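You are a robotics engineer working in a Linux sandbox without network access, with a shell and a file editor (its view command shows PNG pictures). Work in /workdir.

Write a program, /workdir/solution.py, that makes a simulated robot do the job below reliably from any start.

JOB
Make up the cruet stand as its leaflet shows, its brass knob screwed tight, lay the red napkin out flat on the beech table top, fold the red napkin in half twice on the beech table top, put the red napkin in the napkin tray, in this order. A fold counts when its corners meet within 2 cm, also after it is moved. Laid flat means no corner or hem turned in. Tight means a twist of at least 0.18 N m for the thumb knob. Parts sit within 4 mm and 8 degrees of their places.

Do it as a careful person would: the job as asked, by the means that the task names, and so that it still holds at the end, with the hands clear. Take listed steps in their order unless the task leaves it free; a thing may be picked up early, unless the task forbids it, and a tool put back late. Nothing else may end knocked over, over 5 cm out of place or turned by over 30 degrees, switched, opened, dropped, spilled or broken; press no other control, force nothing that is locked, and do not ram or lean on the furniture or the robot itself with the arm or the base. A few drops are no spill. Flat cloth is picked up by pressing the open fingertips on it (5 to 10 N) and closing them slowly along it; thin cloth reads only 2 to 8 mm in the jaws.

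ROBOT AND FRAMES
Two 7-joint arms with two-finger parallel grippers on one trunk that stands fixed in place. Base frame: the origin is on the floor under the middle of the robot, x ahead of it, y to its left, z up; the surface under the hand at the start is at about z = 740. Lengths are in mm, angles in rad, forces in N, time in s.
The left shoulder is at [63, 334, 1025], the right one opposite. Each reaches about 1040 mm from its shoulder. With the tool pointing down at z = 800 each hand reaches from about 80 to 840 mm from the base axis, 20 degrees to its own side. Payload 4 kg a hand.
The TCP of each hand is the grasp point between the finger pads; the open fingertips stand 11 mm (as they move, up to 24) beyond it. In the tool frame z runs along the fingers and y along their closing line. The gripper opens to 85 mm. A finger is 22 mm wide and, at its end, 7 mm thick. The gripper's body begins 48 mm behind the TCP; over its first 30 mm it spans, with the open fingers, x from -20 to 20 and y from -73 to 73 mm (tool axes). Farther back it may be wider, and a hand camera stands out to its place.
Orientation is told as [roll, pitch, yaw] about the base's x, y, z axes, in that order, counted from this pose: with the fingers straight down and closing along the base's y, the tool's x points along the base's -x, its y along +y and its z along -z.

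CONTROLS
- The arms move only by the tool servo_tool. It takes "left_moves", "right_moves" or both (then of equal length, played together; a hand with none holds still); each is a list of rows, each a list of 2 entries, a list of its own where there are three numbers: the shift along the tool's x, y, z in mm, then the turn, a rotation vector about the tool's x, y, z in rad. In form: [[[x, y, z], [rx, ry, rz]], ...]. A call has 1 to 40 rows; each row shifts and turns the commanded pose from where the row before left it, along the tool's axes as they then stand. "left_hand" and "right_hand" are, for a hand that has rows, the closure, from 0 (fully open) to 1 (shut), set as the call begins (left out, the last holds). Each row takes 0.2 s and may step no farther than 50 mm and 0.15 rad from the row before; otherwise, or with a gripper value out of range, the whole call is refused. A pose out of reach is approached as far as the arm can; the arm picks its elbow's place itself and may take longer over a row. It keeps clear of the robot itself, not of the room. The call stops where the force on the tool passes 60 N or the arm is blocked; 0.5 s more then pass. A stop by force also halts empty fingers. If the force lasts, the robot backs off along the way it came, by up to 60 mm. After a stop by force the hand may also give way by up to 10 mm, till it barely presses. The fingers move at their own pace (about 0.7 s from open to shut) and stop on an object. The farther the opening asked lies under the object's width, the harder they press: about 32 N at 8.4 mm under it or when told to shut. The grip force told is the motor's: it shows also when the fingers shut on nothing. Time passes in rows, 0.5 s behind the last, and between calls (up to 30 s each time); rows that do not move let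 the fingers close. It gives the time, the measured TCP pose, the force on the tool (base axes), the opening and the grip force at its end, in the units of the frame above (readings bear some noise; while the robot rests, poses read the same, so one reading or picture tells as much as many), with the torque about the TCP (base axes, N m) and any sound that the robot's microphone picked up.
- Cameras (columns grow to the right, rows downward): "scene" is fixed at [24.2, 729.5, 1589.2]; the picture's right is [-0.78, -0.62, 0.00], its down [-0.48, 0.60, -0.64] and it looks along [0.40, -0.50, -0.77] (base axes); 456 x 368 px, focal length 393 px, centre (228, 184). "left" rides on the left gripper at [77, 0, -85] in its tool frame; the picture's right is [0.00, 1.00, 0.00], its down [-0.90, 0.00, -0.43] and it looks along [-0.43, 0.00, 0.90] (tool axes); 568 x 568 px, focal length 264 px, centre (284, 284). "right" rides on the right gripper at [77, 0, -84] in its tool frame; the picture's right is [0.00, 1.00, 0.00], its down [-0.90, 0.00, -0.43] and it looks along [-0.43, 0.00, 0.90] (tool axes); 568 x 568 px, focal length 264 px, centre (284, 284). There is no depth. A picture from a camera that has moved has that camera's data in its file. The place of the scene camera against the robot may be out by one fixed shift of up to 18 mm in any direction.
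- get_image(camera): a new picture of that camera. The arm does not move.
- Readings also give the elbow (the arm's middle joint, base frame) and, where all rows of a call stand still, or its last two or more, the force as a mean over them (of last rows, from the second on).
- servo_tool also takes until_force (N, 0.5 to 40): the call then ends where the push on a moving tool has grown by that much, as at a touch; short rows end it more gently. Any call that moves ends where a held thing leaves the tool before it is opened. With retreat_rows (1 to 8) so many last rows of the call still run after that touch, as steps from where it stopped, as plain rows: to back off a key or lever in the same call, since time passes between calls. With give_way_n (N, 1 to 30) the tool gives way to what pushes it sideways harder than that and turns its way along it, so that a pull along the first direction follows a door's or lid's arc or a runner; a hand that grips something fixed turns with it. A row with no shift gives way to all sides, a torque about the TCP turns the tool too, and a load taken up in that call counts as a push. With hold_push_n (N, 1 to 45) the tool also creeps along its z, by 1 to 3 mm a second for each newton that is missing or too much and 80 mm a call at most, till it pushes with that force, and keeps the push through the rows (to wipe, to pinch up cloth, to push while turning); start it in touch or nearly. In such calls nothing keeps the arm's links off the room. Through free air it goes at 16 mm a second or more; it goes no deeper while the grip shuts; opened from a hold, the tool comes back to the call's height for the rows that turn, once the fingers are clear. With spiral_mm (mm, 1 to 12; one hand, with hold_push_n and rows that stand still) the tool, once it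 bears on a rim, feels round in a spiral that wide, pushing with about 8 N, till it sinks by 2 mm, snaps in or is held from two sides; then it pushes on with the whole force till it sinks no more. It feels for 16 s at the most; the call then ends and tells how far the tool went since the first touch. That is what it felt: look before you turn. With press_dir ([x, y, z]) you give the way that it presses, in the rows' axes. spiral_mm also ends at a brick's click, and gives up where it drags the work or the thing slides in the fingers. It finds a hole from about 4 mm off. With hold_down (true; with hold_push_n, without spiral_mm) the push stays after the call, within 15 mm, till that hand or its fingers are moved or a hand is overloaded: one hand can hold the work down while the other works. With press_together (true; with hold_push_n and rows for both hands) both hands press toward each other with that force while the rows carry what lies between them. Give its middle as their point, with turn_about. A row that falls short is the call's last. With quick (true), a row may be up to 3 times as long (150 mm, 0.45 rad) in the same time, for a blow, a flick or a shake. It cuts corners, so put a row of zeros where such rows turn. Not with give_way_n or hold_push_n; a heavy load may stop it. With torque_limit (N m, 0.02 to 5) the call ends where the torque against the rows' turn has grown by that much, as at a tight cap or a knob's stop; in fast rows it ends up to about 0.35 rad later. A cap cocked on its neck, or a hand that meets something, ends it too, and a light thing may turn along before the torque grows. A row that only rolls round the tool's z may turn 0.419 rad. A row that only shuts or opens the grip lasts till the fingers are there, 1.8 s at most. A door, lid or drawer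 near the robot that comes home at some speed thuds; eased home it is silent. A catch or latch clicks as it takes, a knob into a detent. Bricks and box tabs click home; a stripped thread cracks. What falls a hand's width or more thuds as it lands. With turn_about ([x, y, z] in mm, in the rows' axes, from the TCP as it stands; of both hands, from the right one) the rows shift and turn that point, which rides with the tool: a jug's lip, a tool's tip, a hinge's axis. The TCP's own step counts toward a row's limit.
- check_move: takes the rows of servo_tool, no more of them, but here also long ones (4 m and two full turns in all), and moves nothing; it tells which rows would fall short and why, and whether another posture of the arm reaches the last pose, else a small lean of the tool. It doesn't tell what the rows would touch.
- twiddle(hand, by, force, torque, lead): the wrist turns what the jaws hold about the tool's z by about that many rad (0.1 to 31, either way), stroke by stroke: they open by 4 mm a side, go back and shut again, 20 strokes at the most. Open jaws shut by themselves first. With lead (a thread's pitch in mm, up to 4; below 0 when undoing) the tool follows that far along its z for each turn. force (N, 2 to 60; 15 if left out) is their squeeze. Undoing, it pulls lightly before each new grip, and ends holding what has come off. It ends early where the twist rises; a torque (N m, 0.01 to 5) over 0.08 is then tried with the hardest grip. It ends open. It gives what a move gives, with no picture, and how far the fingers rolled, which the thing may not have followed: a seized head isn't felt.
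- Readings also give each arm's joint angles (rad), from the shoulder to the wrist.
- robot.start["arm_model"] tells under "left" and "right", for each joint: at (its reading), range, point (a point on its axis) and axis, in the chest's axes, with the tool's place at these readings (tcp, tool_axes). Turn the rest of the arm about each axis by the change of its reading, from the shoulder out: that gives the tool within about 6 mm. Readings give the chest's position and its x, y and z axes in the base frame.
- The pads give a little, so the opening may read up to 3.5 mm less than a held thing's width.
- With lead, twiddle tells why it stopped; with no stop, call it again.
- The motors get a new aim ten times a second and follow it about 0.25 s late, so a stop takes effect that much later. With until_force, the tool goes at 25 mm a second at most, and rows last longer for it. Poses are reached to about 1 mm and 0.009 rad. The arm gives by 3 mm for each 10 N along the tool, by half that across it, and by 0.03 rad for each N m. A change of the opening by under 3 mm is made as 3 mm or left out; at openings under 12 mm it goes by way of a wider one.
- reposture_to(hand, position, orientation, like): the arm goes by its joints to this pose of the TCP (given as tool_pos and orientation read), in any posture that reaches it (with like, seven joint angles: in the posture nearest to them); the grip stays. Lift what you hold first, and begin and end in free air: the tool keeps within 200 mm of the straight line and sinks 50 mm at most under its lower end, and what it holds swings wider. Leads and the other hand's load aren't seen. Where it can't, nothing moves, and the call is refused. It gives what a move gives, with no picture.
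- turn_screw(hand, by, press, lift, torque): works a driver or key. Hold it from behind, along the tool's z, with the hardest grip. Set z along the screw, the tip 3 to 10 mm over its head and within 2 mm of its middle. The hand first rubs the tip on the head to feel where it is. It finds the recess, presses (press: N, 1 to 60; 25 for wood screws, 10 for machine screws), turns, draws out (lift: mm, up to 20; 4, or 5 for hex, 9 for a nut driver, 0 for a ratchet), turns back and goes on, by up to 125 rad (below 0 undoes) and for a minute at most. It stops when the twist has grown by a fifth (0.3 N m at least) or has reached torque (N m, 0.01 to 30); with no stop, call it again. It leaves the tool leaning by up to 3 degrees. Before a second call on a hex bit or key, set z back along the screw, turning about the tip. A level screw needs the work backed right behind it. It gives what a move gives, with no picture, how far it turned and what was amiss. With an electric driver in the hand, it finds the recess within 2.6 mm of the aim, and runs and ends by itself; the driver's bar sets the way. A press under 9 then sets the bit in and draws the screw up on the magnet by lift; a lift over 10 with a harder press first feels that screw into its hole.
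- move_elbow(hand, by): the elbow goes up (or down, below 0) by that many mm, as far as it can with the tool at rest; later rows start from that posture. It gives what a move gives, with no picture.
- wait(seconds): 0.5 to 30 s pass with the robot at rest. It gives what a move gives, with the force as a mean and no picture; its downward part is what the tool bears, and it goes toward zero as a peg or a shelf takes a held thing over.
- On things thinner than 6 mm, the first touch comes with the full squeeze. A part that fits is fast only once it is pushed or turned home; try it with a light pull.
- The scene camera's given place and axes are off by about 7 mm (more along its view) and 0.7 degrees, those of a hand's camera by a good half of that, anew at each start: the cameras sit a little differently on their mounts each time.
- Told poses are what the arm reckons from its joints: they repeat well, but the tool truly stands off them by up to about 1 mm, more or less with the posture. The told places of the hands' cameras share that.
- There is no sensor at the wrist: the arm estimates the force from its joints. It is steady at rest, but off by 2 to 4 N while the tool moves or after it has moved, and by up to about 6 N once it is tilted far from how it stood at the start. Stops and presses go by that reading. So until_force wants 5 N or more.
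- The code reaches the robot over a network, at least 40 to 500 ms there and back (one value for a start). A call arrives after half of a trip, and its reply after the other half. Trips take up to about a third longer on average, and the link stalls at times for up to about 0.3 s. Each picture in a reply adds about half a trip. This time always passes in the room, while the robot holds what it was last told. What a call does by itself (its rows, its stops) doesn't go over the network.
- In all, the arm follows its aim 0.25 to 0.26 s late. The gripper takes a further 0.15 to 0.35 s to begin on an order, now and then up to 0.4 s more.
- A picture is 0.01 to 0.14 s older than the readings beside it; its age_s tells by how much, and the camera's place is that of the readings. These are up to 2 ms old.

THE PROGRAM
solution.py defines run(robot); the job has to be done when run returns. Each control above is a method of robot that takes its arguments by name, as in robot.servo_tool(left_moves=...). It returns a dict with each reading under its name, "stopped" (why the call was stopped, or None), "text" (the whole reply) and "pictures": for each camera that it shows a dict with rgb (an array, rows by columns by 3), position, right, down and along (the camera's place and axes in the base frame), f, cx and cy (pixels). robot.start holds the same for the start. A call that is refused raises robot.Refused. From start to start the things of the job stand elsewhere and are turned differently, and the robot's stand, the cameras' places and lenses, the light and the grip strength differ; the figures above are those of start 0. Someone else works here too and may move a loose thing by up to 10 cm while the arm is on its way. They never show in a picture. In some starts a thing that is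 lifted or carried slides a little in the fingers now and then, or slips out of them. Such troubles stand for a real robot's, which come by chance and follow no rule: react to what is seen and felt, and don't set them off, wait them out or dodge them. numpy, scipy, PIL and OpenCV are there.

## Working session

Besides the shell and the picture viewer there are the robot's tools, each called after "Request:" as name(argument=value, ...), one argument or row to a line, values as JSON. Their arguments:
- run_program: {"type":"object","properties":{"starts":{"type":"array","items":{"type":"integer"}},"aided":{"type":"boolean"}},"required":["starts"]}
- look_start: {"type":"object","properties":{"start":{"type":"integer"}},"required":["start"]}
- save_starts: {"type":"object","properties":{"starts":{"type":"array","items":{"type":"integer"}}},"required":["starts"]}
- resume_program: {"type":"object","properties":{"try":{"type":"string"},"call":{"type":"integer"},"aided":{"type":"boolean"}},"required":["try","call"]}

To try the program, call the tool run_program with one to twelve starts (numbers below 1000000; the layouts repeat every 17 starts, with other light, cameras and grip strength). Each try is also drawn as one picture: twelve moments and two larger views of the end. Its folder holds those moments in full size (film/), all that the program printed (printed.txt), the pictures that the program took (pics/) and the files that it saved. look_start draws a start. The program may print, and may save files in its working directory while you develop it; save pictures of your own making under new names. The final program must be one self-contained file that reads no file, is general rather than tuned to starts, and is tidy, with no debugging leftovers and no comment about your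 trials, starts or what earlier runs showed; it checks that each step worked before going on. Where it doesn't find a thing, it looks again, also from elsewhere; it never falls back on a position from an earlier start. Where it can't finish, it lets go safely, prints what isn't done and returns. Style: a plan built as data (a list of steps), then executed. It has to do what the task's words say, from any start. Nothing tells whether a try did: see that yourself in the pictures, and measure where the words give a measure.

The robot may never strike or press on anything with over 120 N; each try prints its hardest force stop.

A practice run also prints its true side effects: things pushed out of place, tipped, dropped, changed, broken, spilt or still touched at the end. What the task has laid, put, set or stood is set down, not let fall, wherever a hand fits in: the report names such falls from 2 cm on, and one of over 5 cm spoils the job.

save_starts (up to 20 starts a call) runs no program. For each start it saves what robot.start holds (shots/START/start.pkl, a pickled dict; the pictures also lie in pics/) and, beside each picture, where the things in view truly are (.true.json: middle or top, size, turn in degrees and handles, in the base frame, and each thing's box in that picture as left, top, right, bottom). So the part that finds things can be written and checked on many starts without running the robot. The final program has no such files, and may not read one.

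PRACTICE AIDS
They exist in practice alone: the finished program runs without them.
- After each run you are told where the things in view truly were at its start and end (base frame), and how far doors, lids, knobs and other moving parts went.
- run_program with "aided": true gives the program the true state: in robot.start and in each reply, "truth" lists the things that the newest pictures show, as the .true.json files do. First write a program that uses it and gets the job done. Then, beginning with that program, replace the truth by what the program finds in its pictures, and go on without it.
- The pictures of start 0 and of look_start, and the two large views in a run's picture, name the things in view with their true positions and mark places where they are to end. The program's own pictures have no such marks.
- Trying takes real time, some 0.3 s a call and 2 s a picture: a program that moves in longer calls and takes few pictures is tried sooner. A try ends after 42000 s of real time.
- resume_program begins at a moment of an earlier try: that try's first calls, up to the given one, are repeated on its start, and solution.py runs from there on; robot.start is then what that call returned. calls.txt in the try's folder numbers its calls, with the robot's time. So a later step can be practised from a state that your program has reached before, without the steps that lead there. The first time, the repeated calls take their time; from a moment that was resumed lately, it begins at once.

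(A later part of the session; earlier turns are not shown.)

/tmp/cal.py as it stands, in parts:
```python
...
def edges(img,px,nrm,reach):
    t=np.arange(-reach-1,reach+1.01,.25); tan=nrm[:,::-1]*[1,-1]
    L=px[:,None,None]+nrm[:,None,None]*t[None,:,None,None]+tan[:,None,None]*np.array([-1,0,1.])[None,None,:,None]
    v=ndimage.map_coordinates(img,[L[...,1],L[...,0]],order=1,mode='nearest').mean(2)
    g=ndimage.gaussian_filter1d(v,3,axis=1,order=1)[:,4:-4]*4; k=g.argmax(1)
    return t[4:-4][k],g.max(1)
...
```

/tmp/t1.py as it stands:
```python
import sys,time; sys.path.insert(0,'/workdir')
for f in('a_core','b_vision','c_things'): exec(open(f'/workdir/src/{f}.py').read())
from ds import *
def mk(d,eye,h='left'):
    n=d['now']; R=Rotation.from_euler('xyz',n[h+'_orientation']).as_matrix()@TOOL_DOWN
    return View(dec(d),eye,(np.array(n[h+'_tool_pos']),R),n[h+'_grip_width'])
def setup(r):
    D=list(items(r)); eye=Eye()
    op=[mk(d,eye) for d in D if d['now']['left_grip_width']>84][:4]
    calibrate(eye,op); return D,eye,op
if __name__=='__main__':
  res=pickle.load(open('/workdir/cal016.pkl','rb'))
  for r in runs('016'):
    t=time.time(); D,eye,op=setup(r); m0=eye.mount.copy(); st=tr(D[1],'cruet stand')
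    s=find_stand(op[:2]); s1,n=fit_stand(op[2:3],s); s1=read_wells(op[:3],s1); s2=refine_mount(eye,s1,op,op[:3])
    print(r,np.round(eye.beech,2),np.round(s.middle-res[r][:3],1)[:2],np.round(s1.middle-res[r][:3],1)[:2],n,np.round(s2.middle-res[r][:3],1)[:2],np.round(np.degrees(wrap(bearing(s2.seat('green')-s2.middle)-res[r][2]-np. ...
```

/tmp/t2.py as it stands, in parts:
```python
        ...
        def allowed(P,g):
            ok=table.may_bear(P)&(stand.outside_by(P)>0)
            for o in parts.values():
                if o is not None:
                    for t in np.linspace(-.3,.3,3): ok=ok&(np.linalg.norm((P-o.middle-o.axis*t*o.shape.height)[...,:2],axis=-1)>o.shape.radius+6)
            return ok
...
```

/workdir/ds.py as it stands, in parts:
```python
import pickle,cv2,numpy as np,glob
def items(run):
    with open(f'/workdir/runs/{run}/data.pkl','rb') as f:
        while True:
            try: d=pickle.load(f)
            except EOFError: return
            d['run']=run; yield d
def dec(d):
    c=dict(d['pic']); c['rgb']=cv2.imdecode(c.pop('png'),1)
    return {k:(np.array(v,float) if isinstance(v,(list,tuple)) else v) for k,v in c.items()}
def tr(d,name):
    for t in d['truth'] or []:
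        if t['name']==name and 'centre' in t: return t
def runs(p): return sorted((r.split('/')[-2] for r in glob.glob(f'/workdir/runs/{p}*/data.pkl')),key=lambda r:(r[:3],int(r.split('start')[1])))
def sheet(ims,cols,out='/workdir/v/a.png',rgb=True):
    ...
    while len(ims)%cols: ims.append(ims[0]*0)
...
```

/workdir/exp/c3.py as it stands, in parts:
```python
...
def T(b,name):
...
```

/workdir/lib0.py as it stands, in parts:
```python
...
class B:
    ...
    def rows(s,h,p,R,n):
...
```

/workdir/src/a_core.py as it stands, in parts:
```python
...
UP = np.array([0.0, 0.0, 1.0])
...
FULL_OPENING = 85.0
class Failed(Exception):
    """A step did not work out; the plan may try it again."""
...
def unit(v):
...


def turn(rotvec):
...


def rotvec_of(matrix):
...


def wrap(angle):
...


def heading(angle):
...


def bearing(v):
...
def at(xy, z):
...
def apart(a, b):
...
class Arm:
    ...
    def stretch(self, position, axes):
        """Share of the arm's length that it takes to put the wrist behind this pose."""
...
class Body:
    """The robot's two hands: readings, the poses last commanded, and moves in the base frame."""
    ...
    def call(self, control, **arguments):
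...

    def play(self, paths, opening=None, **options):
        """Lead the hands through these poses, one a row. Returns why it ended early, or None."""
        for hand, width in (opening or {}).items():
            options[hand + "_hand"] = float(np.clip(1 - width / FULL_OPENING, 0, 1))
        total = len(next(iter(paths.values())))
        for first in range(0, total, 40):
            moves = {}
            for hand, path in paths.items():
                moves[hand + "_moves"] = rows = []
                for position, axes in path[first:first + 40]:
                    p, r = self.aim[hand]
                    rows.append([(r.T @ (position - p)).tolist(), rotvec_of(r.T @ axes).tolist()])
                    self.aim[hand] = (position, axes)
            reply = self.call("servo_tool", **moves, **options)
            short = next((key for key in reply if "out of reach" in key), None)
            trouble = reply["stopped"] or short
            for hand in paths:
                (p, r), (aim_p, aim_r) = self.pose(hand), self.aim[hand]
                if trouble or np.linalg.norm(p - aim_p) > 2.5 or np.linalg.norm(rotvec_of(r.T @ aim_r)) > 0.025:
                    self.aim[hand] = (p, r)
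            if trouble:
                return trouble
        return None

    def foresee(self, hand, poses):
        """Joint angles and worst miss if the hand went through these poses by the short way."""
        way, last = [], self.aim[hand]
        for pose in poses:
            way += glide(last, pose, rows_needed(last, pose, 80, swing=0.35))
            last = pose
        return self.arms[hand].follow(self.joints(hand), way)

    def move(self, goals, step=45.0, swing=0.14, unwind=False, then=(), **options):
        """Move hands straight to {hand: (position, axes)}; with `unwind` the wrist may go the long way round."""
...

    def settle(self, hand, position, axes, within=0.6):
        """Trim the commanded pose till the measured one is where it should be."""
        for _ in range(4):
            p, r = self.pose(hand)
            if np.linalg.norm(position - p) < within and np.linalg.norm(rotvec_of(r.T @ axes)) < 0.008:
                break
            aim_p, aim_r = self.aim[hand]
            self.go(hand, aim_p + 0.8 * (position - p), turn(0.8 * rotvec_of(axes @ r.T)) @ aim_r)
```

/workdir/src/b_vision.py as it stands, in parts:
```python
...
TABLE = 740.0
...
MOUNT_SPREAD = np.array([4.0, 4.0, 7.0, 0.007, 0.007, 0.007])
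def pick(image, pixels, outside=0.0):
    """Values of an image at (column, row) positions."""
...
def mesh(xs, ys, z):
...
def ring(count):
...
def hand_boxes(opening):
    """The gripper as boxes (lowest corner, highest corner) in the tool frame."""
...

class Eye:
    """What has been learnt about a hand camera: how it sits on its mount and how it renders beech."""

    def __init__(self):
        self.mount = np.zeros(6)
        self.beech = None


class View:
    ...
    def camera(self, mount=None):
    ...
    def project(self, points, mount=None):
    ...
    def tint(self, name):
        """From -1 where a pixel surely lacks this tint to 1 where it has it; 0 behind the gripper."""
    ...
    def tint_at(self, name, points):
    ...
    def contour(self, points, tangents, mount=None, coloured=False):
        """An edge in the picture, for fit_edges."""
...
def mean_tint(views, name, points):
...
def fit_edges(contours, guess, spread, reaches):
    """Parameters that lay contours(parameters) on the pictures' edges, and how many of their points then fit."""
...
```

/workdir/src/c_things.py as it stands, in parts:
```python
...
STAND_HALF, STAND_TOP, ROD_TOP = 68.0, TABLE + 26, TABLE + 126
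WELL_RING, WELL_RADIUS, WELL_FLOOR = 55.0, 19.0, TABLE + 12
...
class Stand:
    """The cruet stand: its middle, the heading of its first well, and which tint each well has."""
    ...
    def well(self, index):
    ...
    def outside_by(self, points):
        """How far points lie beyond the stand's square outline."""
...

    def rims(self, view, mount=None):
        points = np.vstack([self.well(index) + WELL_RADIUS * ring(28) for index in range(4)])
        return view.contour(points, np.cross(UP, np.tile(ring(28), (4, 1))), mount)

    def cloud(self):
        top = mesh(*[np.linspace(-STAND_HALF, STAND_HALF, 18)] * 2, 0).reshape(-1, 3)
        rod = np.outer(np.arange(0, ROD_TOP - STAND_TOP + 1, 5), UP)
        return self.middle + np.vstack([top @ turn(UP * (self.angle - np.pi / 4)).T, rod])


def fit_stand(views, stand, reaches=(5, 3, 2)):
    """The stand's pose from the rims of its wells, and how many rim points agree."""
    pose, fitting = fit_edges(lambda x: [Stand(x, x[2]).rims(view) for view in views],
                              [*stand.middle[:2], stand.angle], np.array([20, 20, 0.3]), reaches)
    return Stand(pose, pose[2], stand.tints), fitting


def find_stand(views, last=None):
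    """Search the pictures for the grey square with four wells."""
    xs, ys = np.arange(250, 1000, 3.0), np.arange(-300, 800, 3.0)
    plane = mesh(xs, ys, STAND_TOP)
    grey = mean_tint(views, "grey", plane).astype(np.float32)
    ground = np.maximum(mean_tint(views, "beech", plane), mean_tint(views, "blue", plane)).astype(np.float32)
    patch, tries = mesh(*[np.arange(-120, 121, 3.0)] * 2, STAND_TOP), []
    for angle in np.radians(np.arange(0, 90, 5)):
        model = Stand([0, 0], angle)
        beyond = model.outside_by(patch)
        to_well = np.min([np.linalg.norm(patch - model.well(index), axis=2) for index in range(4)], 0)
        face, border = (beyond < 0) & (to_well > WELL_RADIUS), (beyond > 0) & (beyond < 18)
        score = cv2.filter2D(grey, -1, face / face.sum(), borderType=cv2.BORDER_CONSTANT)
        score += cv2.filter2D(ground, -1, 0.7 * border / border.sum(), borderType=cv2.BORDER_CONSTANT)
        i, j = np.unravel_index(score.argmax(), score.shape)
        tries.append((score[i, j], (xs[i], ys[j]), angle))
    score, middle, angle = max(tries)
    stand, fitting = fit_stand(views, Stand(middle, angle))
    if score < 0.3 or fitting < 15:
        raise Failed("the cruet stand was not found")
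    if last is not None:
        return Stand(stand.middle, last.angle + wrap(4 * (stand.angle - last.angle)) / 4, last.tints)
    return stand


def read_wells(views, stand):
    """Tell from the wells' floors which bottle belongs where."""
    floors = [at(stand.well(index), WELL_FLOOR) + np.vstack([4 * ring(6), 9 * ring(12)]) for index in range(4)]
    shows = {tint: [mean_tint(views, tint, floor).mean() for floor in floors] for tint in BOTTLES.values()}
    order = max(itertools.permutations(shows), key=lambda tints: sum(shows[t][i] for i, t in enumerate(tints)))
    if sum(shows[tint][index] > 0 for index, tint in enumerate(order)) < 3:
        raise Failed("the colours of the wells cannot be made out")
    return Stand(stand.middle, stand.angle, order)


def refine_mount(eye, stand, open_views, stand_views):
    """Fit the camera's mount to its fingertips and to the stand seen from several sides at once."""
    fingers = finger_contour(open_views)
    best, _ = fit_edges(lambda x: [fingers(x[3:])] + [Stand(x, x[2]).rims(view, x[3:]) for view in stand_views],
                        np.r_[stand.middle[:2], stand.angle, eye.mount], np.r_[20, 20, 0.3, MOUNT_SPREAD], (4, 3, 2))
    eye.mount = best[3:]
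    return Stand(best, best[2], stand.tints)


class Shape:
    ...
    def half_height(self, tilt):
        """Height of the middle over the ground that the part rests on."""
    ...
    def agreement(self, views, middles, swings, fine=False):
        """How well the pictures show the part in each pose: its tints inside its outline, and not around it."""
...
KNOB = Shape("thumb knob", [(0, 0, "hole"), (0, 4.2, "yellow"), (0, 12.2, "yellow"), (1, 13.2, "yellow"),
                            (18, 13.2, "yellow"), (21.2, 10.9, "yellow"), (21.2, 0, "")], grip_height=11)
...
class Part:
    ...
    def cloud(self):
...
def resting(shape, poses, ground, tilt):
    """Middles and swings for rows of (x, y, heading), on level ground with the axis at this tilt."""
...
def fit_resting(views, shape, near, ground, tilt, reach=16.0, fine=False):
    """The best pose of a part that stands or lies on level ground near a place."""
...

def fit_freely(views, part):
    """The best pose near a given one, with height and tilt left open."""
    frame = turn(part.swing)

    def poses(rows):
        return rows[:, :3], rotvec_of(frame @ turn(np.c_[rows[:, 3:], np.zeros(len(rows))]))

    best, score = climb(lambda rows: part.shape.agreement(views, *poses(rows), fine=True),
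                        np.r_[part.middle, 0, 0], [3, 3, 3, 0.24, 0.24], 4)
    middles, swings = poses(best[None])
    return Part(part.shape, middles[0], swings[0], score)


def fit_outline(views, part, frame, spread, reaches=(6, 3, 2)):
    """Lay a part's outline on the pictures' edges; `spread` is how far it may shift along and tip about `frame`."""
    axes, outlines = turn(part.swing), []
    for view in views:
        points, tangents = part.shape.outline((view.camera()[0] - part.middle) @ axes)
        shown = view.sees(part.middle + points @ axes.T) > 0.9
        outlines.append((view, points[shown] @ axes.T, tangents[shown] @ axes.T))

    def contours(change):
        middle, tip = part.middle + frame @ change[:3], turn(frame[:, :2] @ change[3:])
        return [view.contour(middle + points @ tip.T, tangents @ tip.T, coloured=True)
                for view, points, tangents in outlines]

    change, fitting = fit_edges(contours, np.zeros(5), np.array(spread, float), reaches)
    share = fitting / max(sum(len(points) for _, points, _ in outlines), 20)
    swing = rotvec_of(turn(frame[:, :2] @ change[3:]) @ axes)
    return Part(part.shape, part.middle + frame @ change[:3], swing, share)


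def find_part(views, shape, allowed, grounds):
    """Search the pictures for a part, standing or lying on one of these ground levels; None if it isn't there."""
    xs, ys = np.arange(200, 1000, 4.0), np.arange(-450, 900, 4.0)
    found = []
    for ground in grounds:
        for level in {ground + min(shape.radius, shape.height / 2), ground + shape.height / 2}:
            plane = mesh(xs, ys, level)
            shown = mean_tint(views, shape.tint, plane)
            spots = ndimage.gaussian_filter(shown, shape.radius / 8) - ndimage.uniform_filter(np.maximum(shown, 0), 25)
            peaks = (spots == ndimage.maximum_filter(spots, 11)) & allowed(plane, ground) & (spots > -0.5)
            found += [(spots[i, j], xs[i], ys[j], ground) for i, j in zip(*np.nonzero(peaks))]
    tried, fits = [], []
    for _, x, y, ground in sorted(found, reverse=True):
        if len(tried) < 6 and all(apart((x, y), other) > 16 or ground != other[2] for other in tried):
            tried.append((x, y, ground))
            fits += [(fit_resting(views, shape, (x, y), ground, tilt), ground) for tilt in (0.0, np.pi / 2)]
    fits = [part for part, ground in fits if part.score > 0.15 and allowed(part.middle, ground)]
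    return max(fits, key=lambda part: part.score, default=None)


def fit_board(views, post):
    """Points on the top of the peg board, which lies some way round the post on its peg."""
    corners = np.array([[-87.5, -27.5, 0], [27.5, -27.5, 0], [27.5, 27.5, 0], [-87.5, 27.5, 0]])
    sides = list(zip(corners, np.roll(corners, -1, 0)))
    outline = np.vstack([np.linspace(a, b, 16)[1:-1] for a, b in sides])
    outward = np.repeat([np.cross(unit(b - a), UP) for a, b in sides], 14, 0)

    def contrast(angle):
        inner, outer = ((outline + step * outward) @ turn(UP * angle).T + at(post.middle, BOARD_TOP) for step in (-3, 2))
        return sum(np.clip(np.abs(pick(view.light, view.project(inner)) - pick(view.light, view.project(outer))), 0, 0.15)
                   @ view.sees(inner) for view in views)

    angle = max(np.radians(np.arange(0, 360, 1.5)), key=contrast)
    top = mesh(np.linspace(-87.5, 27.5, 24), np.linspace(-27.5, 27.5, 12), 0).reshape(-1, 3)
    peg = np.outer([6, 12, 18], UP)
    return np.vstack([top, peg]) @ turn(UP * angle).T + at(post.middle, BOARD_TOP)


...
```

View /workdir/v/a.png

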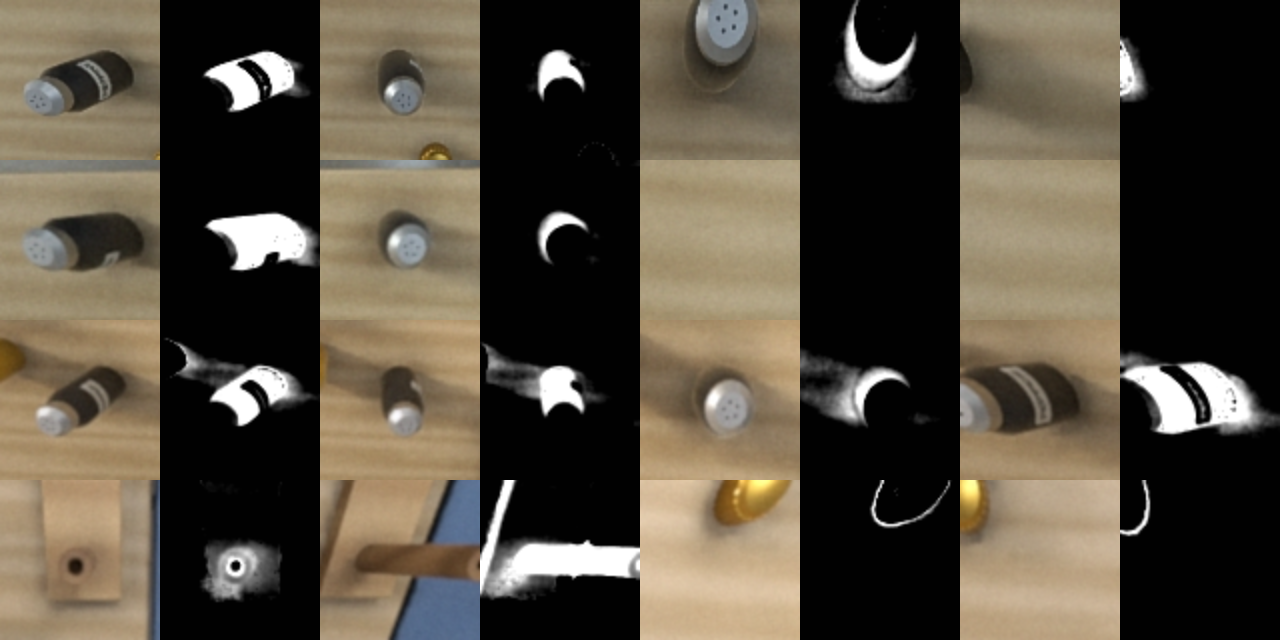

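```bash
cd /workdir && python3 - <<'E'
p='src/c_things.py'; s=open(p).read()
old=s[s.index('def find_part('):s.index('def fit_board(')]
new='''def find_part(views, shape, allowed, grounds, tilts=(0.0, np.pi / 2)):
    """Search the pictures for a part that stands or lies on one of these ground levels; None if it isn't there."""
    fits = []
    for tilt in tilts:
        for ground in grounds:
            spacing = shape.radius * (0.7 if tilt else 0.45)
            plane = mesh(np.arange(200, 1000, spacing), np.arange(-450, 900, spacing), ground + shape.half_height(tilt))
            shown = [view.tint_at(shape.tint, plane) for view in views]
            likely = ndimage.maximum_filter(np.max(shown, 0) > 0.3, 3) & allowed(plane, ground)
            order = np.argsort(-ndimage.maximum_filter(np.sum(shown, 0), 3)[likely])[:500 if tilt else 4000]
            poses = np.array([(x, y, angle) for x, y, _ in plane[likely][order]
                              for angle in np.arange(10 if tilt else 1) * np.pi / 5]).reshape(-1, 3)
            scores = np.concatenate([[]] + [shape.agreement(views, *resting(shape, poses[n:n + 300], ground, tilt))
                                            for n in range(0, len(poses), 300)])
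            for _ in range(3 if len(poses) else 0):
                place = poses[scores.argmax(), :2]
                scores[np.linalg.norm(poses[:, :2] - place, axis=1) < 30] = -9
                fits.append(fit_resting(views, shape, place, ground, tilt, reach=spacing))
        if any(part.score > 0.5 for part in fits):
            break
    return max((part for part in fits if part.score > 0.25), key=lambda part: part.score, default=None)


'''
s=s.replace(old,new); open(p,'w').write(s)
E
python3 /tmp/t2.py
```

```text
17 [0. 1.] -8.0 10.0 leaf 3.0 [-207.  218.] board [-0.  1.] rice 1 t0 0.63 sesa 0 t0 0.62 pepp 1 t0 0.74 salt 1 t0 0.82 hand 1 t0 0.56 thum 2 t0 0.80 3.3
18 [-2.  0.] -8.0 10.0 leaf 3.0 [-209.  206.] board [-1. -0.] rice 3 t0 0.68 sesa 1 t0 0.59 pepp 1 t0 0.63 salt 2 t0 0.80 hand 1 t0 0.55 thum 2 t0 0.90 3.4
19 [0. 0.] -8.0 10.0 leaf -5.0 [-214.  211.] board [-1.  1.] rice 1 t0 0.81 sesa 0 t0 0.63 pepp 1 t0 0.56 salt 1 t0 0.81 hand 0 t0 0.60 thum 1 t0 0.81 3.2
21 [-1. -0.] -8.0 10.0 leaf -4.0 [-217.  203.] board [-2. -1.] rice 1 t0 0.70 sesa 1 t0 0.62 pepp 1 t0 0.56 salt 2 t0 0.79 hand 1 t0 0.59 thum 6 t0 0.67 3.1
22 [-1.  0.] -8.0 10.0 leaf 6.0 [-216.  219.] board [-0. -1.] rice 1 t0 0.78 sesa 0 t0 0.61 pepp 1 t0 0.61 salt 0 t0 0.86 hand 0 t0 0.67 thum 1 t0 0.94 3.2
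23 [-0.  1.] -8.0 10.0 leaf 3.0 [-219.  206.] board [0. 1.] rice 1 t0 0.56 sesa 0 t0 0.67 pepp 0 t0 0.68 salt 1 t0 0.86 hand 1 t0 0.76 thum 1 t0 0.72 3.1
25 [-3. -1.] -13.0 5.0 leaf 971.0 [  0. 425.] board [-2. -2.] rice 2 t0 0.79 sesa 2 t0 0.68 pepp 2 t0 0.57 salt 1 t0 0.82 hand 2 t0 0.72 thum 2 t0 0.86 3.6
26 [-0.  1.] -8.0 10.0 leaf -2.0 [-222.  208.] board [-0.  1.] rice 1 t0 0.71 sesa 1 t0 0.54 pepp 0 t0 0.58 salt 0 t0 0.85 hand 0 t0 0.73 thum 5 t0 0.77 3.3
27 [-0.  1.] -8.0 10.0 leaf -3.0 [-223.  207.] board [0. 1.] rice 1 t0 0.66 sesa 0 t0 0.60 pepp 0 t0 0.57 salt 1 t0 0.84 hand 1 t0 0.56 thum 1 t0 0.76 3.2
28 [ 1. -2.] -8.0 5.0 leaf 4.0 [-220.  205.] board [ 1. -1.] rice 1 t0 0.71 sesa 2 t0 0.68 pepp 2 t0 0.57 salt 2 t0 0.79 hand 2 t0 0.54 thum 2 t0 0.78 3.4
30 [ 1. -1.] -8.0 5.0 leaf -5.0 [-217.  203.] board [ 0. -2.] rice 1 t0 0.64 sesa 2 t0 0.62 pepp 1 t0 0.72 salt 1 t0 0.86 hand 1 t0 0.55 thum 2 t0 0.77 3.2
31 [ 1. -1.] -8.0 10.0 leaf 4.0 [-224.  211.] board [ 1. -1.] rice 1 t0 0.74 sesa 1 t0 0.59 pepp 1 t0 0.65 salt 1 t0 0.82 hand 1 t0 0.56 thum 2 t0 0.71 3.6
33 [-2.  1.] -13.0 10.0 leaf -14.0 [-177.  203.] board [-1. -0.] rice 1 t0 0.81 sesa 2 t0 0.70 pepp 1 t0 0.63 salt 2 t0 0.79 hand 1 t0 0.76 thum 1 t0 0.72 3.4
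```

```bash
cd /workdir && cat > /tmp/t7.py <<'E'
import sys; sys.path.insert(0,'/tmp')
from t1 import *
ims=[]
for r in ('018_start21','018_start26','018_start27','018_start23'):
    D,eye,op=setup(r); sh=KNOB
    for d in D:
      if d['tag']=='near:thumb knob':
        v=mk(d,eye); t=tr(d,sh.name); c=np.array(t['centre'])
        u=v.project(c).astype(int); u=np.clip(u,40,528); sl=np.s_[u[1]-30:u[1]+30,u[0]-30:u[0]+30]
        g=lambda n:(v.tint(n)[sl]*127+128).astype(np.uint8)
        ims+= [cv2.resize(dec(d)['rgb'][sl],None,fx=3.5,fy=3.5,interpolation=cv2.INTER_CUBIC),cv2.resize(np.dstack([g('yellow'),g('yellow'),g('hole')]),None,fx=3.5,fy=3.5)]
    print(t)
sheet(ims,6)
E
python3 /tmp/t7.py
```

```text
{'name': 'thumb knob', 'centre': [345.0, 537.0, 756.0], 'size': [28.0, 28.0, 22.0], 'yaw': 165.0, 'tilt': 30, 'foot_top_z': [738.0, 774.0]}
{'name': 'thumb knob', 'centre': [389.0, 411.0, 756.0], 'size': [28.0, 28.0, 22.0], 'yaw': -48.0, 'tilt': 32, 'foot_top_z': [736.0, 776.0]}
{'name': 'thumb knob', 'centre': [353.0, 390.0, 751.0], 'size': [28.0, 28.0, 22.0], 'yaw': -68.0, 'tilt': 180, 'foot_top_z': [740.0, 762.0]}
{'name': 'thumb knob', 'centre': [401.0, 398.0, 751.0], 'size': [28.0, 28.0, 22.0], 'yaw': -5.0, 'tilt': 0, 'foot_top_z': [740.0, 762.0]}
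```

View /workdir/v/a.png

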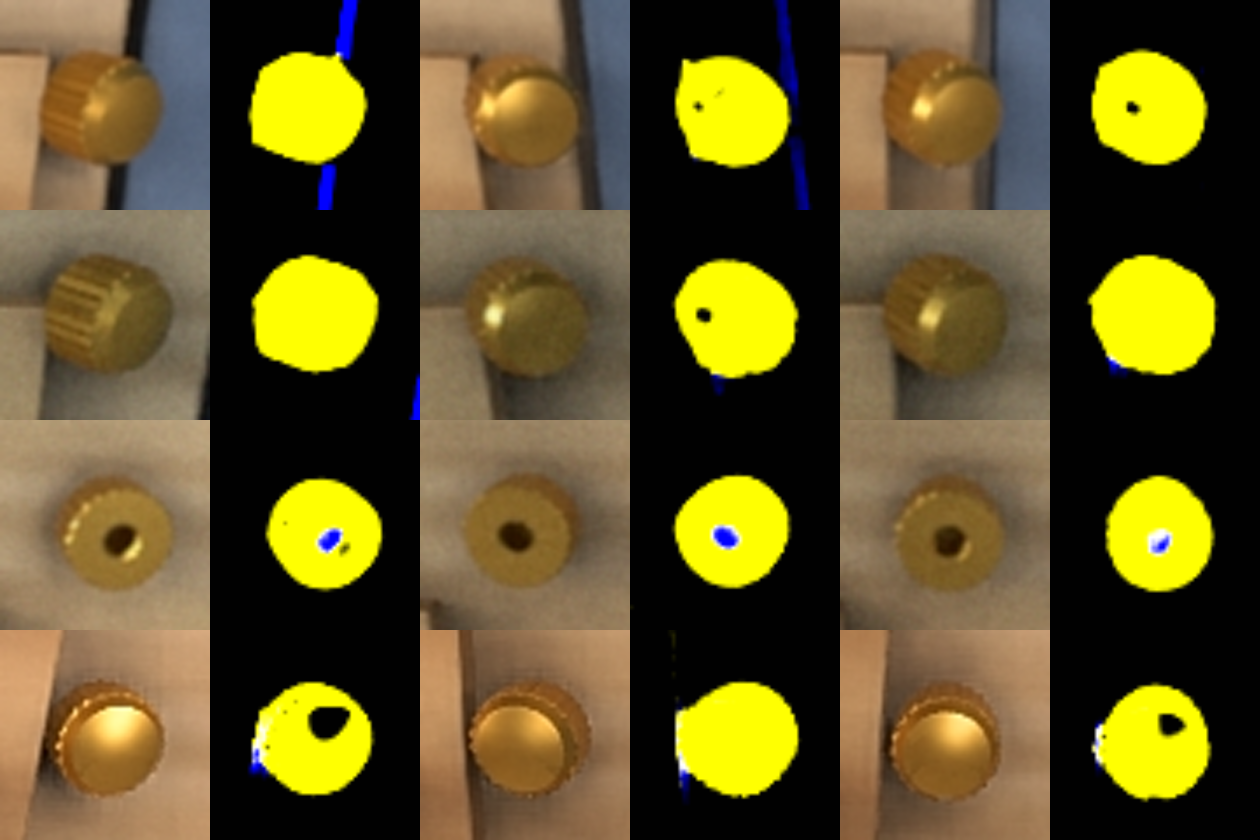

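```bash
cd /workdir && cat > /tmp/t8.py <<'E'
import sys; sys.path.insert(0,'/tmp')
from t1 import *
def bore(views,part):
    out=[]
    for v in views:
        if unit(v.camera()[0]-part.foot)@part.axis<-0.3:
            A=turn(part.swing); f=lambda r:pick(v.light,v.project(part.foot+r*ring(12)@A.T))
            out.append(np.percentile(f(8.5),20)-f(1.5).mean())
    return np.round(out,2)
for r in runs('017')+runs('018'):
    D,eye,op=setup(r); s=find_stand(op); s=refine_mount(eye,s,op,op); sh=KNOB
    V=[mk(d,eye) for d in D if d['tag']=='near:'+sh.name]; t=next(tr(d,sh.name) for d in D if d['tag']=='near:'+sh.name); c=np.array(t['centre'])
    out=[]; t0=time.time()
    for tilt in (0,np.pi,np.pi/2):
        p=fit_resting(V,sh,c+[3,-2,0],TABLE,tilt,8,True); q=fit_outline(V,p,turn(p.swing),[4,4,4,.3,.3],(4,3,2))
        a=sh.agreement(V,q.middle[None],q.swing[None],True)[0]
        out.append(f"{p.score:.2f} > t{np.degrees(q.tilt):.0f} z{q.middle[2]:.1f} e{q.score:.2f} a{a:.2f} {bore(V,q) if tilt==np.pi else ''}")
    print(r[9:],t['tilt'],' | '.join(out),round(time.time()-t0,1))
E
python3 /tmp/t8.py
```

```text
17 0 0.86 > t5 z751.2 e0.61 a0.84  | 0.69 > t173 z749.2 e0.35 a0.66 [-0.25 -0.07 -0.06] | 0.84 > t77 z747.2 e0.60 a0.77  0.4
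18 0 0.91 > t2 z751.2 e0.97 a0.90  | 0.73 > t176 z749.1 e0.53 a0.73 [-0.18  0.06 -0.07] | 0.84 > t76 z749.8 e0.69 a0.83  0.4
19 0 0.87 > t1 z751.4 e0.95 a0.86  | 0.68 > t174 z749.1 e0.49 a0.66 [-0.12  0.02 -0.02] | 0.82 > t79 z751.3 e0.63 a0.77  0.4
21 30 0.87 > t14 z756.2 e0.57 a0.90  | 0.72 > t164 z757.3 e0.38 a0.63 [-0.41 -0.63 -0.62] | 0.90 > t87 z752.4 e0.59 a0.89  0.5
22 0 0.91 > t13 z749.7 e0.66 a0.85  | 0.73 > t169 z748.4 e0.40 a0.71 [-0.05  0.08  0.04] | 0.85 > t96 z751.0 e0.56 a0.76  0.4
23 0 0.85 > t1 z749.3 e0.78 a0.85  | 0.68 > t173 z746.8 e0.40 a0.67 [-0.27 -0.03 -0.12] | 0.79 > t82 z749.7 e0.55 a0.81  0.4
25 0 0.93 > t1 z750.8 e0.93 a0.92  | 0.74 > t173 z747.3 e0.51 a0.74 [-0.08  0.06 -0.  ] | 0.86 > t78 z747.8 e0.62 a0.88  0.4
26 32 0.89 > t10 z756.7 e0.68 a0.91  | 0.75 > t165 z758.1 e0.44 a0.71 [-0.1  -0.11 -0.07] | 0.92 > t85 z752.8 e0.62 a0.90  0.4
27 180 0.82 > t4 z754.9 e0.94 a0.87  | 0.85 > t176 z752.8 e0.78 a0.89 [1.19 1.21 0.97] | 0.85 > t89 z756.5 e0.52 a0.81  0.4
28 0 0.83 > t4 z749.3 e0.98 a0.85  | 0.63 > t177 z747.3 e0.51 a0.68 [-0.27 -0.02 -0.15] | 0.78 > t82 z746.6 e0.69 a0.80  0.4
30 0 0.76 > t1 z749.6 e0.93 a0.77  | 0.57 > t178 z747.7 e0.46 a0.60 [-0.35 -0.02 -0.13] | 0.75 > t85 z750.8 e0.57 a0.76  0.4
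31 0 0.88 > t4 z748.9 e0.94 a0.92  | 0.69 > t178 z746.8 e0.50 a0.75 [-0.2   0.   -0.07] | 0.82 > t89 z749.7 e0.53 a0.86  0.4
33 0 0.92 > t1 z750.7 e0.98 a0.91  | 0.74 > t175 z748.5 e0.54 a0.74 [-0.02  0.05  0.  ] | 0.87 > t79 z752.9 e0.58 a0.78  0.4
```

```bash
cd /workdir && cat runs/*/log.txt | grep -E '^#' | sed -E 's/.* g[0-9.-]+ //; s/\[[0-9]+s\]//' | grep -v '^#' | sed -E 's/[0-9.-]+/N/g' | cut -c1-260 | sort | uniq -c | sort -rn | head -20
```

```text
   1533   
     81 stopped in row N (left hand): the force on the tool changed by as much as w  
     14 stopped in row N (right hand): the force on the tool changed by as much as   
     10   {'fingers rolled': 'N', 'strokes': 'N'}
      8   {'left hand out of reach, approached as far as the arm can': 'row N (row N: joint N at its end (N is at the shoulder); short by N mm and N rad)'}
      3 stopped in row N (left hand): the held thing left the tool; the commanded p  
      1 the twist at the wrist rose to the torque asked for  {'fingers rolled': 'N', 'strokes': 'N'}
      1 stopped in row N (left hand): the held thing left the tool; the commanded p  {'heard': 'thud'}
      1   {'right hand out of reach, approached as far as the arm can': 'row N (row N: joint N, N at its end (N is at the shoulder); short by N mm and N rad)'}
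      1   {'right hand out of reach, approached as far as the arm can': 'row N (row N: joint N at its end (N is at the shoulder); short by N mm and N rad)'}
      1   {'heard': 'thud'}
```

```bash
cd /workdir && python3 - <<'E'
p='src/a_core.py'; s=open(p).read()
old=s[s.index('    def play(self'):s.index('    def foresee(')]
new='''    def play(self, paths, opening=None, **options):
        """Lead the hands through these poses, one a row. Tells whether an awaited touch ended the move."""
        for hand, width in (opening or {}).items():
            options[hand + "_hand"] = float(np.clip(1 - width / FULL_OPENING, 0, 1))
        total = len(next(iter(paths.values())))
        for first in range(0, total, 40):
            moves = {}
            for hand, path in paths.items():
                moves[hand + "_moves"] = rows = []
                for position, axes in path[first:first + 40]:
                    p, r = self.aim[hand]
                    rows.append([(r.T @ (position - p)).tolist(), rotvec_of(r.T @ axes).tolist()])
                    self.aim[hand] = (position, axes)
            reply = self.call("servo_tool", **moves, **options)
            stopped = reply["stopped"]
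            for hand in paths:
                (p, r), (aim_p, aim_r) = self.pose(hand), self.aim[hand]
                miss = max(np.linalg.norm(p - aim_p), 100 * np.linalg.norm(rotvec_of(r.T @ aim_r)))
                if stopped or miss > 2.5:
                    self.aim[hand] = (p, r)
                if miss > 10 and not stopped and any(hand in key and "out of reach" in key for key in reply):
                    raise Failed(f"the {hand} hand cannot reach {np.round(aim_p)}")
            if stopped and ("spiral_mm" in options or "until_force" in options and "changed by" in stopped):
                return True
            if stopped:
                raise Failed(stopped)
        return False

'''
s=s.replace(old,new)
s=s.replace('''    def settle(self''','''    def leaning(self, hand, position, axes, most=0.97):
        """These axes, with the fingers leaned away from the shoulder as far as it takes to reach a position."""
        arm = self.arms[hand]
        hinge = np.cross(heading(bearing(position - arm.shoulder)), UP)
        leaned = [turn(hinge * lean) @ axes for lean in np.arange(0, 0.9, 0.04)]
        return next((r for r in leaned if arm.stretch(position, r) < most), leaned[-1])

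    def settle(self''')
open(p,'w').write(s)

p='src/b_vision.py'; s=open(p).read()
s=s.replace('''class Eye:''','''def clearance(position, axes, opening, cloud):
    """The least distance between the gripper in this pose and a cloud of points."""
    boxes, local = hand_boxes(opening), (cloud - position) @ axes
    gaps = np.maximum(np.maximum(boxes[:, :1] - local, local - boxes[:, 1:]), 0)
    return float(np.linalg.norm(gaps, axis=2).min())


def droop(axes, opening):
    """How far the gripper's lowest corner hangs under the TCP."""
    return float(-(hand_boxes(opening) * axes[2]).min(1).sum(1).min())


class Eye:''')
open(p,'w').write(s)

p='src/c_things.py'; s=open(p).read()
old=s[s.index('    def rims('):s.index('    def cloud(self):\n        top')]
new='''    def edges(self, view, mount=None, seen_as=None):
        """The rims of the wells, and those sides of the top that stand out against the table."""
        rims = np.vstack([self.well(index) + WELL_RADIUS * ring(28) for index in range(4)])
        contours = [view.contour(rims, np.cross(UP, np.tile(ring(28), (4, 1))), mount)]
        for side in (np.arange(4) + 0.5) * np.pi / 2:
            rough = seen_as or self
            if (view.told[0] - rough.middle) @ heading(rough.angle + side) < STAND_HALF - 10:
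                outward, along = heading(self.angle + side), heading(self.angle + side + np.pi / 2)
                points = self.middle + STAND_HALF * outward + np.outer(np.linspace(-60, 60, 14), along)
                contours.append(view.contour(points, along, mount, coloured=True))
        return contours

'''
s=s.replace(old,new)
s=s.replace('''    """The stand's pose from the rims of its wells, and how many rim points agree."""
    pose, fitting = fit_edges(lambda x: [Stand(x, x[2]).rims(view) for view in views],''','''    """The stand's pose from its edges, and how many of their points agree."""
    pose, fitting = fit_edges(lambda x: [edge for view in views for edge in Stand(x, x[2]).edges(view, None, stand)],''')
s=s.replace('''    best, _ = fit_edges(lambda x: [fingers(x[3:])] + [Stand(x, x[2]).rims(view, x[3:]) for view in stand_views],
                        np.r_[stand.middle[:2], stand.angle, eye.mount], np.r_[20, 20, 0.3, MOUNT_SPREAD], (4, 3, 2))''','''
    def contours(x):
        return [fingers(x[3:])] + [edge for view in stand_views for edge in Stand(x, x[2]).edges(view, x[3:], stand)]

    best, _ = fit_edges(contours, np.r_[stand.middle[:2], stand.angle, eye.mount], np.r_[20, 20, 0.3, MOUNT_SPREAD],
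                        (4, 3, 2))''')
old=s[s.index('def fit_freely('):s.index('def fit_outline(')]
s=s.replace(old,'')
open(p,'w').write(s)
E
cat > /tmp/t9.py <<'E'
import sys; sys.path.insert(0,'/tmp')
from t1 import *
res={}
for r in runs('016'):
    D,eye,op=setup(r); s=find_stand(op[:2]); s=refine_mount(eye,s,op,op[:3])
    for d in D:
        tag,name=d['tag'].split(':'); t=tr(d,'cruet stand')
        if t and tag in('carry','aimed','done','end'):
            v=mk(d,eye); f,n=fit_stand([v],Stand(s.middle+[1.5,-1.5,0],s.angle+.01)); g,m=fit_stand([v],Stand(s.middle+[14,-11,0],s.angle+.1))
            res.setdefault((tag,name),[]).append(np.r_[v.tool[1].T@(f.middle-at(t['centre'],766)),n,m][[0,1,3,4]])
np.set_printoptions(suppress=True,precision=2,linewidth=160)
for k,a in res.items():
    a=np.array(a); print(k,len(a),a.mean(0)[:2],a.std(0)[:2],np.abs(a[:,:2]).max(0),a[:,2].min(),a[:,3].max())
E
python3 /tmp/t9.py
```

```text
('carry', 'handle post') 12 [-0.01  0.03] [0.6  0.57] [1.23 1.29] 133.0 41.0
('aimed', 'handle post') 12 [-0.03  0.03] [0.5  0.68] [1.24 1.51] 128.0 38.0
('done', 'handle post') 12 [ 0.05 -0.06] [0.62 0.64] [1.25 1.44] 140.0 44.0
('carry', 'thumb knob') 8 [-0.02  0.32] [0.55 0.35] [1.13 1.07] 121.0 26.0
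('aimed', 'thumb knob') 8 [0.16 0.2 ] [0.32 0.46] [0.72 1.13] 121.0 21.0
('done', 'thumb knob') 9 [0.01 0.05] [0.58 0.47] [1.53 1.07] 94.0 37.0
('done', 'salt shaker') 12 [-0.38 -0.25] [0.88 0.67] [1.68 1.52] 74.0 51.0
('carry', 'pepper shaker') 12 [ 0.32 -0.06] [0.77 0.69] [1.7  1.61] 66.0 36.0
('aimed', 'pepper shaker') 12 [0.07 0.07] [0.66 0.48] [1.43 0.75] 32.0 30.0
('done', 'pepper shaker') 12 [ 0.45 -0.32] [0.68 0.61] [1.84 1.78] 65.0 24.0
('carry', 'sesame oil cruet') 12 [-0.18  0.31] [0.65 0.54] [1.28 1.52] 66.0 34.0
('aimed', 'sesame oil cruet') 12 [-0.1  0.1] [0.54 0.62] [1.23 0.94] 32.0 27.0
('done', 'sesame oil cruet') 12 [0.12 0.43] [0.7  0.52] [1.11 1.39] 55.0 32.0
('carry', 'rice vinegar cruet') 12 [ 0.41 -0.07] [0.54 0.72] [1.8  1.78] 56.0 41.0
('aimed', 'rice vinegar cruet') 12 [0.21 0.39] [0.52 0.74] [1.33 1.68] 25.0 30.0
('done', 'rice vinegar cruet') 12 [0.61 0.43] [0.64 0.61] [2.08 1.5 ] 47.0 32.0
('end', 'cruet stand') 12 [0.88 0.13] [0.59 0.65] [2.16 1.51] 55.0 50.0
('carry', 'salt shaker') 11 [-0.37 -0.13] [0.8  0.76] [1.54 1.72] 91.0 38.0
('aimed', 'salt shaker') 11 [-0.5  -0.05] [0.68 0.71] [1.5 1.1] 37.0 23.0
```

```bash
cd /workdir && python3 - <<'E'
p='src/c_things.py'; s=open(p).read()
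old=s[s.index('def find_stand('):s.index('def read_wells(')]
new='''def find_stand(views, last=None):
    """Search the pictures for the grey square with four wells; `last` tells which well is which."""
    xs, ys = np.arange(250, 1000, 2.5), np.arange(-300, 800, 2.5)
    plane = mesh(xs, ys, STAND_TOP)
    grey = np.maximum(mean_tint(views, "grey", plane), 0)
    ground = np.maximum(np.maximum(mean_tint(views, "beech", plane), mean_tint(views, "blue", plane)), 0)
    sign = (grey - ground).astype(np.float32)
    patch, tries = mesh(*[np.arange(-120, 121, 2.5)] * 2, STAND_TOP), []
    for angle in np.radians(np.arange(0, 90, 3)):
        model = Stand([0, 0], angle)
        beyond = model.outside_by(patch)
        to_well = np.min([np.linalg.norm(patch - model.well(index), axis=2) for index in range(4)], 0)
        face, border = (beyond < 0) & (to_well > WELL_RADIUS), (beyond > 0) & (beyond < 16)
        inside = cv2.filter2D(sign, -1, face / face.sum(), borderType=cv2.BORDER_CONSTANT)
        around = cv2.filter2D(-sign, -1, border / border.sum(), borderType=cv2.BORDER_CONSTANT)
        score = np.sqrt(np.maximum(inside, 0) * np.maximum(around, 0))
        i, j = np.unravel_index(score.argmax(), score.shape)
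        tries.append((score[i, j], (xs[i], ys[j]), angle))
    score, middle, angle = max(tries)
    if score < 0.2:
        raise Failed("the cruet stand was not found")
    guesses = [Stand(middle, angle)]
    if last is not None:
        guesses = [Stand(middle, last.angle + wrap(4 * (angle - last.angle)) / 4, last.tints)]
        guesses += [last] if apart(last.middle, middle) < 25 else []
    stand, fitting = max((fit_stand(views, guess) for guess in guesses), key=lambda fit: fit[1])
    if fitting < 35:
        raise Failed("the cruet stand does not show clearly")
    return stand


'''
s=s.replace(old,new); open(p,'w').write(s)
E
cat > /tmp/t9.py <<'E'
import sys; sys.path.insert(0,'/tmp')
from t1 import *
res={}
for r in runs('016'):
    D,eye,op=setup(r); s=find_stand(op[:2]); s=refine_mount(eye,s,op,op[:3])
    for d in D:
        tag,name=d['tag'].split(':'); t=tr(d,'cruet stand')
        if t and tag in('carry','done','end'):
            v=mk(d,eye); t0=time.time()
            try: f=find_stand([v],Stand(s.middle+[50,-50,0],s.angle+.1)); e=apart(f.middle,t['centre'])
            except Failed as x: e=-1
            res.setdefault((tag,name),[]).append(round(e,1))
for k,a in res.items(): print(k,a)
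print(time.time()-t0)
E
python3 /tmp/t9.py
```

```text
('carry', 'handle post') [0.6, 1.0, 0.1, 0.3, 0.3, 0.6, 0.3, 0.6, 1.5, 1.1, 1.4, 0.6]
('done', 'handle post') [0.5, 1.2, 0.1, 0.3, 0.6, 0.8, 0.0, 0.7, 1.7, 1.1, 1.4, 0.3]
('carry', 'thumb knob') [0.5, 1.2, 0.5, 0.4, 0.8, 0.3, 1.1, 0.4]
('done', 'thumb knob') [0.5, 0.1, 0.2, 0.3, 0.6, 0.7, 0.3, 1.8, 0.5]
('done', 'salt shaker') [-1, 1.0, 0.4, 0.3, 1.1, 1.0, 0.2, 1.5, 1.5, 1.7, 1.7, 1.7]
('carry', 'pepper shaker') [0.3, 0.7, 0.9, 0.8, 1.2, 0.7, 0.7, 1.9, 1.7, 1.3, 0.9, 0.5]
('done', 'pepper shaker') [0.3, 0.4, 0.4, 0.5, 1.3, 0.7, 0.5, 2.1, 1.9, 1.0, 1.0, 0.7]
('carry', 'sesame oil cruet') [1.0, 0.9, 0.3, 0.8, 0.1, 0.7, 0.6, 0.8, 1.6, 0.6, 1.2, 1.4]
('done', 'sesame oil cruet') [1.1, 1.4, 0.4, 0.6, 0.8, 0.9, 0.7, 0.6, 1.4, 0.6, 1.3, 1.2]
('carry', 'rice vinegar cruet') [0.9, 0.7, 0.3, 0.5, 0.7, 0.4, 0.7, 1.3, 2.2, 0.9, 0.3, 0.4]
('done', 'rice vinegar cruet') [1.0, 0.7, 0.8, 0.6, 1.3, 0.8, 0.4, 1.7, 2.3, 0.4, 0.7, 1.2]
('end', 'cruet stand') [0.9, 1.6, 0.9, 1.1, 1.1, 2.2, 0.9, 0.9, 1.9, 0.8, 1.1, 0.8]
('carry', 'salt shaker') [1.0, 0.9, 0.6, 1.0, 1.1, 0.0, 1.7, 1.3, 1.3, 1.6, 1.5]
0.3461287021636963
```

```bash
cd /workdir && ls src && sed -n '/^class Part/,$p' src/c_things.py | grep -n '^def \|^class '
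```

```text
a_core.py
b_vision.py
c_things.py
z_dev.py
1:class Part:
17:def climb(score, start, steps, rounds):
33:def resting(shape, poses, ground, tilt):
40:def fit_resting(views, shape, near, ground, tilt, reach=16.0, fine=False):
54:def fit_outline(views, part, frame, spread, reaches=(6, 3, 2)):
73:def find_part(views, shape, allowed, grounds, tilts=(0.0, np.pi / 2)):
96:def fit_board(views, post):
116:class Table:
```

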